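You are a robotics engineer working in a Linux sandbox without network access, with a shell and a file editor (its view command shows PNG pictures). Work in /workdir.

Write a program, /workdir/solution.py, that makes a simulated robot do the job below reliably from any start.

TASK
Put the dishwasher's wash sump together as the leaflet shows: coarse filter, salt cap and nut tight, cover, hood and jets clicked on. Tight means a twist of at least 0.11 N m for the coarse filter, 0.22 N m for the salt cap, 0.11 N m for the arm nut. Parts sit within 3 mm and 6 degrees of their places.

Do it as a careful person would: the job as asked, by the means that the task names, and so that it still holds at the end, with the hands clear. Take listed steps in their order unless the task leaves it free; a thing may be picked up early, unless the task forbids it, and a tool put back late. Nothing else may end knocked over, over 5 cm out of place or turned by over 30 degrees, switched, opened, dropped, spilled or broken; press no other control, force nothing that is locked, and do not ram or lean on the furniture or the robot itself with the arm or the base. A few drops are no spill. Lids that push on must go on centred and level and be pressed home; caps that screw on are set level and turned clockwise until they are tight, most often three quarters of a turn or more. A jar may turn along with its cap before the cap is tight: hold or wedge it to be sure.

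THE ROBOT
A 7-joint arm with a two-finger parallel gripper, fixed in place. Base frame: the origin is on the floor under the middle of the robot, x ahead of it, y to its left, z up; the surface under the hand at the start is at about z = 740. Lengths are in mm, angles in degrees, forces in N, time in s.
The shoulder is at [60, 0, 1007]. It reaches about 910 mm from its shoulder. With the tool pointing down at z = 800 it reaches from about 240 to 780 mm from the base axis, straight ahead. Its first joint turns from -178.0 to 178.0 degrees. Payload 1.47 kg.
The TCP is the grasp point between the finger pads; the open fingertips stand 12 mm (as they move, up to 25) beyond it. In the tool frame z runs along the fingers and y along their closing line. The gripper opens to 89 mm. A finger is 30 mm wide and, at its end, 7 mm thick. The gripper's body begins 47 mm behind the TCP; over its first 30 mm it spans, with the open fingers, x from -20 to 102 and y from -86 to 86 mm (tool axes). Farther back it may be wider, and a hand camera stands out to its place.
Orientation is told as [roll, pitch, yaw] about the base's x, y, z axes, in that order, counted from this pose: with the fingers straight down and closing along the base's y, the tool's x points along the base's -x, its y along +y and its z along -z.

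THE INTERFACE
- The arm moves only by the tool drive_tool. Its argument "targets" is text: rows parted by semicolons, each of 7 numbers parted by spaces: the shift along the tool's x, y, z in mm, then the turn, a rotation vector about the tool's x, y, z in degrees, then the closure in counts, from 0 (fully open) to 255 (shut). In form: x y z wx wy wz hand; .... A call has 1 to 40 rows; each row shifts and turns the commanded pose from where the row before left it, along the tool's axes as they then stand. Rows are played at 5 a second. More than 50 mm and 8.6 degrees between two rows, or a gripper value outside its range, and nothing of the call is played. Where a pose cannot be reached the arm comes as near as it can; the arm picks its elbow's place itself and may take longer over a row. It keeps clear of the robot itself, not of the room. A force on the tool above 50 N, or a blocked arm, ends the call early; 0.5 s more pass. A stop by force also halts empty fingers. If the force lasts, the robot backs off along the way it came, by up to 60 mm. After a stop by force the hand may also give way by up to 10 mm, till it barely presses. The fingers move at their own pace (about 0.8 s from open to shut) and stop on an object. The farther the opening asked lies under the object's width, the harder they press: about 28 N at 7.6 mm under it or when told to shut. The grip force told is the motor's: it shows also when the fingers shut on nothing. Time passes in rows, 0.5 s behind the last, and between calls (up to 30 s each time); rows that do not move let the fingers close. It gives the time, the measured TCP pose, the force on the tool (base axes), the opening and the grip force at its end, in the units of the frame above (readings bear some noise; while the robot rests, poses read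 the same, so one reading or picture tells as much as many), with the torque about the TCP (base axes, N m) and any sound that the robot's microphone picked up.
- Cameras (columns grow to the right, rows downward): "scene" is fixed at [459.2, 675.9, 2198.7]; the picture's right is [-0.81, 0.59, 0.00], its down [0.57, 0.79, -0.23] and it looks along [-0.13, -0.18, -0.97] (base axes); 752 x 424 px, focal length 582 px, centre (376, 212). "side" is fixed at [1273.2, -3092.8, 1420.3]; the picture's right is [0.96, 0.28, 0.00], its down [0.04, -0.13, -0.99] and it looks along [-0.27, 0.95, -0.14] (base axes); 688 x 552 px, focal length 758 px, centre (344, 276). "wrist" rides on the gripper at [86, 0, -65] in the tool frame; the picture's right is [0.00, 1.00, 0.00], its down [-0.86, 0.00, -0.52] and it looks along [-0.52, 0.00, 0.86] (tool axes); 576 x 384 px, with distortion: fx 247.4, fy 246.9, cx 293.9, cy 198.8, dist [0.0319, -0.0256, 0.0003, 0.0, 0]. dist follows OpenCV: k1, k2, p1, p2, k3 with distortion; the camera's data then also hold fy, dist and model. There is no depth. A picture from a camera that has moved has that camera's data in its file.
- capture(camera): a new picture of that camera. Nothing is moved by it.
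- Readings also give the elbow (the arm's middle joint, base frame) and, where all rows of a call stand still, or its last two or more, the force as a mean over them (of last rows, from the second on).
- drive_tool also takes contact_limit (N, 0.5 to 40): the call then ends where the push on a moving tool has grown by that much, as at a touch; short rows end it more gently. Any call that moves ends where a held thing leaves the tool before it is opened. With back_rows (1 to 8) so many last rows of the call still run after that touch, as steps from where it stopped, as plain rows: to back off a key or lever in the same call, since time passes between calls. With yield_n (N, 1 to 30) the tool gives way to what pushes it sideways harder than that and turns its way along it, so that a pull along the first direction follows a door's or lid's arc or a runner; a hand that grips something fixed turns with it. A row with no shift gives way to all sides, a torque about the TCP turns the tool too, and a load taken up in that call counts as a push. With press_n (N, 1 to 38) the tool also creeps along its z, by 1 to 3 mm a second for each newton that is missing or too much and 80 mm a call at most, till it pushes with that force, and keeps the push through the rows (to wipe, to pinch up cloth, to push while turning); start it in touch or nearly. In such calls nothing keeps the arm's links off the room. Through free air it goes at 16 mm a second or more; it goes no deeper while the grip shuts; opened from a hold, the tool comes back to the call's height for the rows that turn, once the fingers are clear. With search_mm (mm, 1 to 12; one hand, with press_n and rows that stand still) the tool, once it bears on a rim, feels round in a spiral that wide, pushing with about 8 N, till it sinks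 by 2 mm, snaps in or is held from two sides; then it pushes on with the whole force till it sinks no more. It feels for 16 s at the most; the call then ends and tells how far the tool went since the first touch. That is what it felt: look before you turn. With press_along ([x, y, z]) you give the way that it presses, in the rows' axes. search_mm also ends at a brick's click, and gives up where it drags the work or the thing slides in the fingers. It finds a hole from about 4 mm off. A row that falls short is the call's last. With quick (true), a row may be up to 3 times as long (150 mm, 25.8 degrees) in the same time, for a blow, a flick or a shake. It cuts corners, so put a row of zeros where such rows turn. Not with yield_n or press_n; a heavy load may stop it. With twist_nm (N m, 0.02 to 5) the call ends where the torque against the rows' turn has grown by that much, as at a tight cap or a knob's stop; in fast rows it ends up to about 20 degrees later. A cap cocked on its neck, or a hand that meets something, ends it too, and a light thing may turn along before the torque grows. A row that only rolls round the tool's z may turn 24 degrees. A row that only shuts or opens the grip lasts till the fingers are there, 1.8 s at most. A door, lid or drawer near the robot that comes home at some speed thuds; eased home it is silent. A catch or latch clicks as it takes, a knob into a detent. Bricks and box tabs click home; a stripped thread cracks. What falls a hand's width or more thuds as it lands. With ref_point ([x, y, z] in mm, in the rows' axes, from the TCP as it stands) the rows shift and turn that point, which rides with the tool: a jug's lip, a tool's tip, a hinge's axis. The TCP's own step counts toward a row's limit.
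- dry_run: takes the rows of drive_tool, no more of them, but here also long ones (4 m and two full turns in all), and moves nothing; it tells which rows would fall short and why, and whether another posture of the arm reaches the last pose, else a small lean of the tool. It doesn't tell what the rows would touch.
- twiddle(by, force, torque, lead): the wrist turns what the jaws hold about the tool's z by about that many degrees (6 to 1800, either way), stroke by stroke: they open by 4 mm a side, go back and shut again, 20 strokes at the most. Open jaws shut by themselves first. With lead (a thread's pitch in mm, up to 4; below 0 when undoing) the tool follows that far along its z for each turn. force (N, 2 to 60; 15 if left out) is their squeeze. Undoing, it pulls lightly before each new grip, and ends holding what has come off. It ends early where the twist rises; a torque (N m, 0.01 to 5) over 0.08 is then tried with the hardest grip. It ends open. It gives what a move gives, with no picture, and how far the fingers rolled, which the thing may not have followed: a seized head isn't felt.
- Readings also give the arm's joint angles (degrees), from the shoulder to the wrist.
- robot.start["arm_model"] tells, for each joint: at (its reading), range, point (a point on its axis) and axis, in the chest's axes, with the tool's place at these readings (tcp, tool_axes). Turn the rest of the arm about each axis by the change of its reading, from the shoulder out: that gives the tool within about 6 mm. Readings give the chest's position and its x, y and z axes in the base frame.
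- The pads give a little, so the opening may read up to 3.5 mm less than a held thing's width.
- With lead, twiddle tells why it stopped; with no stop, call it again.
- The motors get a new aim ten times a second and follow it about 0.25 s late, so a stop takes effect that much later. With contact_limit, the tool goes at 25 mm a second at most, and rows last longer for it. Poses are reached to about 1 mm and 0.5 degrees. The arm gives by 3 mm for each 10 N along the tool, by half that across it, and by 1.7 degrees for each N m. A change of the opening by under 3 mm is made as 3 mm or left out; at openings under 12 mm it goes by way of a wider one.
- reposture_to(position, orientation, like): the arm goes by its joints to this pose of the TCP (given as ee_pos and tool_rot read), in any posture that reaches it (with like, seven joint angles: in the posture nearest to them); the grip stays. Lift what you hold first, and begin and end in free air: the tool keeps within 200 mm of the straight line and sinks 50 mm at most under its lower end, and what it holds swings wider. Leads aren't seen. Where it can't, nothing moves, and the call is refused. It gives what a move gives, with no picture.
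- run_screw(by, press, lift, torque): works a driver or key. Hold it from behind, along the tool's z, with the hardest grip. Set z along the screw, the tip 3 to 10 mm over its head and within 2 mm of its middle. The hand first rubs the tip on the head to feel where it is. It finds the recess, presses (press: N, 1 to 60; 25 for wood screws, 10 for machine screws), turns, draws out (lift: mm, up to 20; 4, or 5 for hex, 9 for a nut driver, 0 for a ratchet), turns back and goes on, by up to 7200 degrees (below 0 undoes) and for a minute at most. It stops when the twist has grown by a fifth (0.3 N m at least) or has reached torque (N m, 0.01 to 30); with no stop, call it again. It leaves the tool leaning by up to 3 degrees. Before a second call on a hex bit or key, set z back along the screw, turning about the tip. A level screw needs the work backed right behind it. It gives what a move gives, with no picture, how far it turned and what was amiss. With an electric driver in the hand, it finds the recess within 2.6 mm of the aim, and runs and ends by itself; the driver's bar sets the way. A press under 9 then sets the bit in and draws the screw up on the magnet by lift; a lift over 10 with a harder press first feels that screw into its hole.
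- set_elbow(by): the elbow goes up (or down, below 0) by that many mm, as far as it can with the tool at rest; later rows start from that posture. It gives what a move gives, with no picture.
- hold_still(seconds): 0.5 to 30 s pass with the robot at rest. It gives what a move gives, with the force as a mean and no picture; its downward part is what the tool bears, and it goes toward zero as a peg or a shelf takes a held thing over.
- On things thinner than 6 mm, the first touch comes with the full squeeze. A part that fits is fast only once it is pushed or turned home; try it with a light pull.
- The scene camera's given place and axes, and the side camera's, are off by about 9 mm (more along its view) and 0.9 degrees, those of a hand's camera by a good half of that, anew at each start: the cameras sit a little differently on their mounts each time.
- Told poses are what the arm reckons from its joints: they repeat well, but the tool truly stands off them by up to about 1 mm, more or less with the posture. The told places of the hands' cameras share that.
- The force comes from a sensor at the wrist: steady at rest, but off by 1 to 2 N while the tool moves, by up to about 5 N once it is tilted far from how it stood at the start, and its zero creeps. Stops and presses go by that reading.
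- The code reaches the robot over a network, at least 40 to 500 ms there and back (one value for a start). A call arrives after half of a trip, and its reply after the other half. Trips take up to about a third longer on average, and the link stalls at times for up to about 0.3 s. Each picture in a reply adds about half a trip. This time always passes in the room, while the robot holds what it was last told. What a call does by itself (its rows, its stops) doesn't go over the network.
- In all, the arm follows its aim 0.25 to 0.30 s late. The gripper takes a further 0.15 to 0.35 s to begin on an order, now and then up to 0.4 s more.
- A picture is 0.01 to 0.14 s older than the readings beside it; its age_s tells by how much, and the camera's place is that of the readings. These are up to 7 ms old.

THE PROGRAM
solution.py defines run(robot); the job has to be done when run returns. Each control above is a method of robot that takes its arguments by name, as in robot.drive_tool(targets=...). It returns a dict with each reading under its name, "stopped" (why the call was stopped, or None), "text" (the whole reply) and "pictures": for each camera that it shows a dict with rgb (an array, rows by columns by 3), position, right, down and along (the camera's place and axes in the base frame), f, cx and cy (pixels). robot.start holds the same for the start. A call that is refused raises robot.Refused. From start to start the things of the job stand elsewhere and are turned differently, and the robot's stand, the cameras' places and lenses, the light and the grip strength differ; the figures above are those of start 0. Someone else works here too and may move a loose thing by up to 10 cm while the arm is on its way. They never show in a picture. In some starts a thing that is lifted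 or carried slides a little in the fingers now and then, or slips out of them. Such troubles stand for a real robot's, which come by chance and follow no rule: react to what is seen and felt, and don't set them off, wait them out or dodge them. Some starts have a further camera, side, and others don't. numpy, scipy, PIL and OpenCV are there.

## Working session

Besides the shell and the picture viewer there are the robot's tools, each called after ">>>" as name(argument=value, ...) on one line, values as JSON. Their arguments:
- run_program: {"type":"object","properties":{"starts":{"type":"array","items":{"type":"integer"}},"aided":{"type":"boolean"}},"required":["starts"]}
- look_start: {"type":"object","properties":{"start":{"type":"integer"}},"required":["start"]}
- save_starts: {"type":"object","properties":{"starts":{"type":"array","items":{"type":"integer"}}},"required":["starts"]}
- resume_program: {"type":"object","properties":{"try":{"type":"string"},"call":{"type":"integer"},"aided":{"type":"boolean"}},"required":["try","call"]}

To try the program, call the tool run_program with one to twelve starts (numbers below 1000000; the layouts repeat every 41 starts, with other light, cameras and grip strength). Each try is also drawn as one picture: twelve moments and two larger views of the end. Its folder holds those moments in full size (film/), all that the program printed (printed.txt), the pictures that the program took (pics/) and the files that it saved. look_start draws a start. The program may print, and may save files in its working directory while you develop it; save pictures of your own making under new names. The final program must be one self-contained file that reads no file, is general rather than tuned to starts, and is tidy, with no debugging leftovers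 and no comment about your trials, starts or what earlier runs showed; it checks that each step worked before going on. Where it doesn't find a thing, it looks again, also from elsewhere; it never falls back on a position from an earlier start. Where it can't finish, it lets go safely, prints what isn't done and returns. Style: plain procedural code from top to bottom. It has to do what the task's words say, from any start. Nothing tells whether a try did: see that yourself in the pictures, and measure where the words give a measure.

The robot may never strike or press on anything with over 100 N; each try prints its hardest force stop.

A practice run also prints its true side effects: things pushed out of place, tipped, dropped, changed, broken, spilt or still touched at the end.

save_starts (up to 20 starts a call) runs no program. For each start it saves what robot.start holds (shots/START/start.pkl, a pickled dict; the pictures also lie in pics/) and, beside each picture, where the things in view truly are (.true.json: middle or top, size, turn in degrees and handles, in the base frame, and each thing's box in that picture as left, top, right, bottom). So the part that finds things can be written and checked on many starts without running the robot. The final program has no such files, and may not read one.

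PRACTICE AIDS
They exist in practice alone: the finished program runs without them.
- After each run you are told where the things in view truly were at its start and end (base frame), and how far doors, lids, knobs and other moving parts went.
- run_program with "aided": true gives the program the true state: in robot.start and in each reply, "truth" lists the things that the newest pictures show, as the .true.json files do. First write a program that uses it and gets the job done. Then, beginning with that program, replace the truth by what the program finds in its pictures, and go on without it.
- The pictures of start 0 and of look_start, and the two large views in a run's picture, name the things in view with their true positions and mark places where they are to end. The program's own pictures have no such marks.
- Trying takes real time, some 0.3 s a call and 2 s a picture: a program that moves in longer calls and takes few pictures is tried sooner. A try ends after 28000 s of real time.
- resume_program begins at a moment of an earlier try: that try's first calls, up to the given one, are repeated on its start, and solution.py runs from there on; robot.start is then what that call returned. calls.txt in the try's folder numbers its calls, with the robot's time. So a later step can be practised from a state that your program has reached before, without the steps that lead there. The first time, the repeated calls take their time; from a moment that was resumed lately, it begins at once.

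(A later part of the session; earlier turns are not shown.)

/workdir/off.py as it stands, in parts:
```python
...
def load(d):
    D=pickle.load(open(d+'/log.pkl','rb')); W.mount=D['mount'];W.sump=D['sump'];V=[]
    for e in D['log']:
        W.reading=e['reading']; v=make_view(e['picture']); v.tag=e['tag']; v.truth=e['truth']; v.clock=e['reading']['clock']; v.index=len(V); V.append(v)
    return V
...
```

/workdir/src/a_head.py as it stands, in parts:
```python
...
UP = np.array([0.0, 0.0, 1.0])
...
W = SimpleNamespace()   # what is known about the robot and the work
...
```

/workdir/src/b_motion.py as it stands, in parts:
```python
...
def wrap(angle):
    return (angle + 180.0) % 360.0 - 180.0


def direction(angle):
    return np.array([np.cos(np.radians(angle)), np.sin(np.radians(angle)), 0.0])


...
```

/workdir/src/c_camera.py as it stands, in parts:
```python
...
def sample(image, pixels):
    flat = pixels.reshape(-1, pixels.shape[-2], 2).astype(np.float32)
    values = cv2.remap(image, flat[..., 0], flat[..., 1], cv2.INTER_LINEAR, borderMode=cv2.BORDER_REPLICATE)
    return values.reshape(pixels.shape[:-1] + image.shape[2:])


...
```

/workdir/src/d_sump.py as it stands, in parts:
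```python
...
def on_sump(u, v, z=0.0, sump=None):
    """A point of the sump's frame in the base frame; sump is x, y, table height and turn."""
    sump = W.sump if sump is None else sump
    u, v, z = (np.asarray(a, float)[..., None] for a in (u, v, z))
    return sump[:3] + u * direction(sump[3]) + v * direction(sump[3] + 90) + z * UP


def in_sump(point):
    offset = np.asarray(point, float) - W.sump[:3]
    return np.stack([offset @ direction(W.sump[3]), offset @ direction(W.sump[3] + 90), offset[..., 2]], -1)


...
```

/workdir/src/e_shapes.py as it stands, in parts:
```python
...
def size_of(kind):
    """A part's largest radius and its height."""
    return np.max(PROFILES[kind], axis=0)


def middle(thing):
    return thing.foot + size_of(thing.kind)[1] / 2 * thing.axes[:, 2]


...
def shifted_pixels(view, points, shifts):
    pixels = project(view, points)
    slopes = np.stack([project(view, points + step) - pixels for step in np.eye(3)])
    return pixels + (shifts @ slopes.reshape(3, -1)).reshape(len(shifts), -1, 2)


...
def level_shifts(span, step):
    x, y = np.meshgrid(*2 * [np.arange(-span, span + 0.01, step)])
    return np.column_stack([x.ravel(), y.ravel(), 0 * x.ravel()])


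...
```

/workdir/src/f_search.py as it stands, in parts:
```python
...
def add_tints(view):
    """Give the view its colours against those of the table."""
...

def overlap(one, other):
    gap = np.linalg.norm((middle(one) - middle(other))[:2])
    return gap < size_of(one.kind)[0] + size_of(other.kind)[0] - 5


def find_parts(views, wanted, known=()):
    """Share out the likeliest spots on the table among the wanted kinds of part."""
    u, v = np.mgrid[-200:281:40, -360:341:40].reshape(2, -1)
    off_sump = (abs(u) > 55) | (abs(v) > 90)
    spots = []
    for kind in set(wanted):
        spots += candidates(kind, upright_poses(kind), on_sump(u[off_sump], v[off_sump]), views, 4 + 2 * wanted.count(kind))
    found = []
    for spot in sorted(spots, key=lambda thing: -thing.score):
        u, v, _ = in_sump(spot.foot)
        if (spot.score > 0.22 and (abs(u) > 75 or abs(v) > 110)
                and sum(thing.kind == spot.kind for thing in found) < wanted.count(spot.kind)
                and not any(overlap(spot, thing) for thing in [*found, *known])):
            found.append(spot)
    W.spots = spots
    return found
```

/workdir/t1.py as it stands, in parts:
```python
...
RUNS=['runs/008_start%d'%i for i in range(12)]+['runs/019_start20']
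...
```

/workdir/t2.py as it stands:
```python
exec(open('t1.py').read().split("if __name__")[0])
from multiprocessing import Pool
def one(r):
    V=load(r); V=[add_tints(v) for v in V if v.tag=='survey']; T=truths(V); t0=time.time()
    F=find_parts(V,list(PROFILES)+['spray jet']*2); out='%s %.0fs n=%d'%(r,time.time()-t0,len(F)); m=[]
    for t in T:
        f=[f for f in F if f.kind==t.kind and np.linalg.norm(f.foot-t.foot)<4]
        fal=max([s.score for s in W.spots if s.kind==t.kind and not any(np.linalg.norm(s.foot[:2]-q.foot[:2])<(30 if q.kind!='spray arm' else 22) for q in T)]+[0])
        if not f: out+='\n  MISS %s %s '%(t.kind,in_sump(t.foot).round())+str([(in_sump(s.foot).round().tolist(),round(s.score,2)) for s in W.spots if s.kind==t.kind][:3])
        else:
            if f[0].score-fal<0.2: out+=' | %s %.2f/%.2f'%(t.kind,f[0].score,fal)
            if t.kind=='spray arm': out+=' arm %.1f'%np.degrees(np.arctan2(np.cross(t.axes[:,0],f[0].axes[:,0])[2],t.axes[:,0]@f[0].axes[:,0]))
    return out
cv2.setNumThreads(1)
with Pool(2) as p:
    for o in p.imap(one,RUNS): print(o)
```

```bash
cd /workdir && python - <<'E'
s=open('/workdir/src/e_shapes.py').read()
s=s.replace('''    x, y = np.meshgrid(*2 * [np.arange(-span, span + 0.01, step)])
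    return np.column_stack([x.ravel(), y.ravel(), 0 * x.ravel()])
''','''    u, v = np.meshgrid(*2 * [np.arange(-span, span + 0.01, step)])
    return on_sump(u.ravel(), v.ravel()) - W.sump[:3]
''')
open('/workdir/src/e_shapes.py','w').write(s)
s=open('/workdir/src/f_search.py').read()
a=s.index('def overlap'); b=s.index('def find_parts')
s=s[:a]+'''def footprint(thing):
    """Upright columns that cover the thing, as rows of x, y, radius and the height of the top."""
    radius, height = size_of(thing.kind)
    if thing.kind == "spray arm":
        along = np.linspace(-136, 136, 19)
        centres = middle(thing) + along[:, None] * thing.axes[:, 0]
        return np.column_stack([centres[:, :2], 21.7 - 0.07 * abs(along), centres[:, 2] + 15])
    upright, flat = abs(thing.axes[2, 2]), np.hypot(*thing.axes[:2, 2])
    centre = middle(thing)
    return np.array([[*centre[:2], np.hypot(radius, flat * height / 2), centre[2] + upright * height / 2 + flat * radius]])


def overlap(one, other):
    a, b = footprint(one), footprint(other)
    return (np.linalg.norm(a[:, None, :2] - b[:, :2], axis=2) < a[:, None, 2] + b[:, 2] - 5).any()


def find_leaflet(views):
    """The middle of the leaflet's lower edge in the sump's frame, and its turn."""
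    along = np.r_[np.linspace(-205, 205, 42), np.repeat([-210, 210], 14)]
    up = np.r_[np.zeros(42), np.tile(np.linspace(5, 135, 14), 2)]
    inward = np.array([[0, 1]] * 42 + [[1, 0]] * 14 + [[-1, 0]] * 14)
    u, v = np.mgrid[130:250:2.5, -70:120:3.0].reshape(2, -1)
    best = (-1.0, None)
    for turn in np.arange(-14.0, 14.1, 1.0):
        sheet = np.array([direction(W.sump[3] + turn + 90), 0.454 * direction(W.sump[3] + turn) + 0.891 * UP])
        contrast = 0
        for view in views:
            outside, inside = (sample(view.tints, shifted_pixels(
                view, on_sump(190, 0) + (np.column_stack([along, up]) + side * inward) @ sheet,
                on_sump(u - 190, v) - W.sump[:3])) for side in (-2.5, 2.5))
            seen = (outside[..., 3] > 0.99) & (inside[..., 3] > 0.99)
            contrast = contrast + (seen * np.clip((inside - outside) @ [0.3, -1, 2, 0], -0.2, 0.2)).sum(1)
        index = contrast.argmax()
        best = max(best, (contrast[index], (u[index], v[index], turn)))
    return best


'''+s[b:]
open('/workdir/src/f_search.py','w').write(s)
E
cat > t3.py <<'E'
exec(open('t1.py').read().split("if __name__")[0])
for r in RUNS:
    V=[add_tints(v) for v in load(r) if v.tag=='survey']; T={t['name']:t for v in V for t in v.truth}; t0=time.time()
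    b=find_leaflet(V); t=T.get('sump leaflet'); o=''
    if t: a=wrap(t['yaw']+90-W.sump[3]); o=(in_sump(t['centre'])-96.5*direction(a)).round(),round(a)
    print(r[-7:],np.round(b[0],1),np.array(b[1]),o,round(time.time()-t0))
E
OMP_NUM_THREADS=1 python t3.py & OMP_NUM_THREADS=1 python t2.py | sed 's/np.float64//g'; wait
```

```text
_start0 31.8 [185.  26.  -1.]  5
_start1 31.6 [185.  -4.   0.] (array([184.,  -5., 132.]), 0) 5
_start2 30.7 [182.5  -4.   -3. ] (array([182.,  -5., 132.]), -3) 3
_start3 28.0 [212.5  17.   -8. ] (array([211.,  16., 133.]), -7) 2
_start4 26.6 [177.5  41.   -2. ] (array([176.,  42., 133.]), -2) 2
_start5 26.8 [217.5 -13.    3. ] (array([215., -16., 133.]), 3) 2
_start6 25.1 [205.  89. -10.] (array([205.,  86., 132.]), -10) 3
_start7 29.0 [152.5  -7.   -1. ] (array([151.,  -6., 132.]), -1) 3
_start8 25.3 [217.5 -13.    7. ] (array([217., -13., 133.]), 7) 3
_start9 24.3 [210.  14.  -7.]  3
start10 31.7 [200. -40.   2.]  5
start11 28.4 [207.5  80.   -4. ]  5
start20 26.0 [187.5 -28.   -7. ]  2
runs/008_start0 37s n=16 | impeller 0.38/0.29 arm -0.1
runs/008_start1 49s n=16 | impeller 0.41/0.26 arm -0.2
runs/008_start2 27s n=16 arm -0.4 | impeller 0.34/0.33
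runs/008_start3 26s n=16 arm -0.1 | impeller 0.39/0.23
runs/008_start4 22s n=16 | impeller 0.37/0.22 arm -0.2
runs/008_start5 27s n=16 | check valve 0.30/0.17 arm -0.1 | coarse filter 0.39/0.25
  MISS spray jet [ 102. -306.    0.] [([105.0, -302.0, 0.0], (0.38)), ([105.0, -301.0, 0.0], (0.38)), ([-74.0, -138.0, 0.0], (0.37))] | impeller 0.36/0.23
runs/008_start6 28s n=16 | impeller 0.46/0.33 arm -0.2
runs/008_start7 27s n=16 | impeller 0.30/0.26 arm 0.0
runs/008_start8 19s n=16 | impeller 0.41/0.31 arm -0.3
runs/008_start9 25s n=16 | impeller 0.32/0.31 arm 0.4
runs/008_start10 24s n=16 | impeller 0.30/0.35 arm 0.1
runs/008_start11 24s n=16 | impeller 0.42/0.34 arm 0.3
runs/019_start20 21s n=16 arm 0.1
```

```bash
cd /workdir && df -h . | tail -1 && ls runs/019_start3/pics | head -4 && grep -h -i -m3 "dry_run\|stopped\|left" runs/012_start3/calls.txt runs/015_start3/calls.txt | cut -c1-220 | head; grep -h -o "stop: [^{]*" runs/0*/printed.txt | sed 's/[0-9.]\+/N/g' | sort | uniq -c | sort -rn | head -12; grep -h -i "seal" runs/010_start3/printed.txt | head -8 | cut -c1-200; cat old/e9.py | head -30
```

```text
/dev/vda        252G  2.2G   80G   3% /
000_scene.json
000_scene.png
000_side.json
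000_side.png
    156 stop: None 
     12 stop: stopped in row N: the force on the tool changed by as much as was asked; the commanded pose now lies on the row's line, as far along as the tool got 
      2 stop: the twist at the wrist rose to the torque asked for 
      1 stop: stopped in row N: the torque grew by the amount asked; the commanded pose is now the measured one 
   truth pump seal [ 136.  -273.1   11. ] [749.0, 753.0] tilt 0 yaw -95.0
def run(robot):
    setup3(robot); W.closure=255
    for n in ('fine filter','filter plate','coarse filter','check valve','pump impeller','pump seal'): TR.pop(n)
    try:
        h=0; off=3.3*direction(h)+24.2*direction(h+90)-22.7*UP
        c=on_sump(*BOSSES['pump'][:3]); move([*W.position[:2],950]); move(c-off+120*UP,h,35); reposture(c-off+60*UP,h,35); W.tag='ring over'; look(); tr('pump seal')
        move(c-off+12*UP,step=10); look(); tr('pump seal')
        move(c-off+2*UP,step=1.5,contact_limit=2); show('down'); look(); tr('pump seal')
        set_opening(10); show('open'); W.tag='ring open'; look(); tr('pump seal')
        move(W.position+30*UP,step=8); look(); tr('pump seal','pump impeller')
        move(W.position+100*UP); move(W.position,0,0)
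        pick('valve hood',10,33); over('valve',-110); feel(46,0,step=2,fmax=30); show(); release(44); tr('valve hood','check valve')
        pick('pump cover',8,52); over('pump',-125); feel(48,0,step=2,fmax=30); show(); release(62); tr('pump cover','pump seal')
    finally: dump()
```

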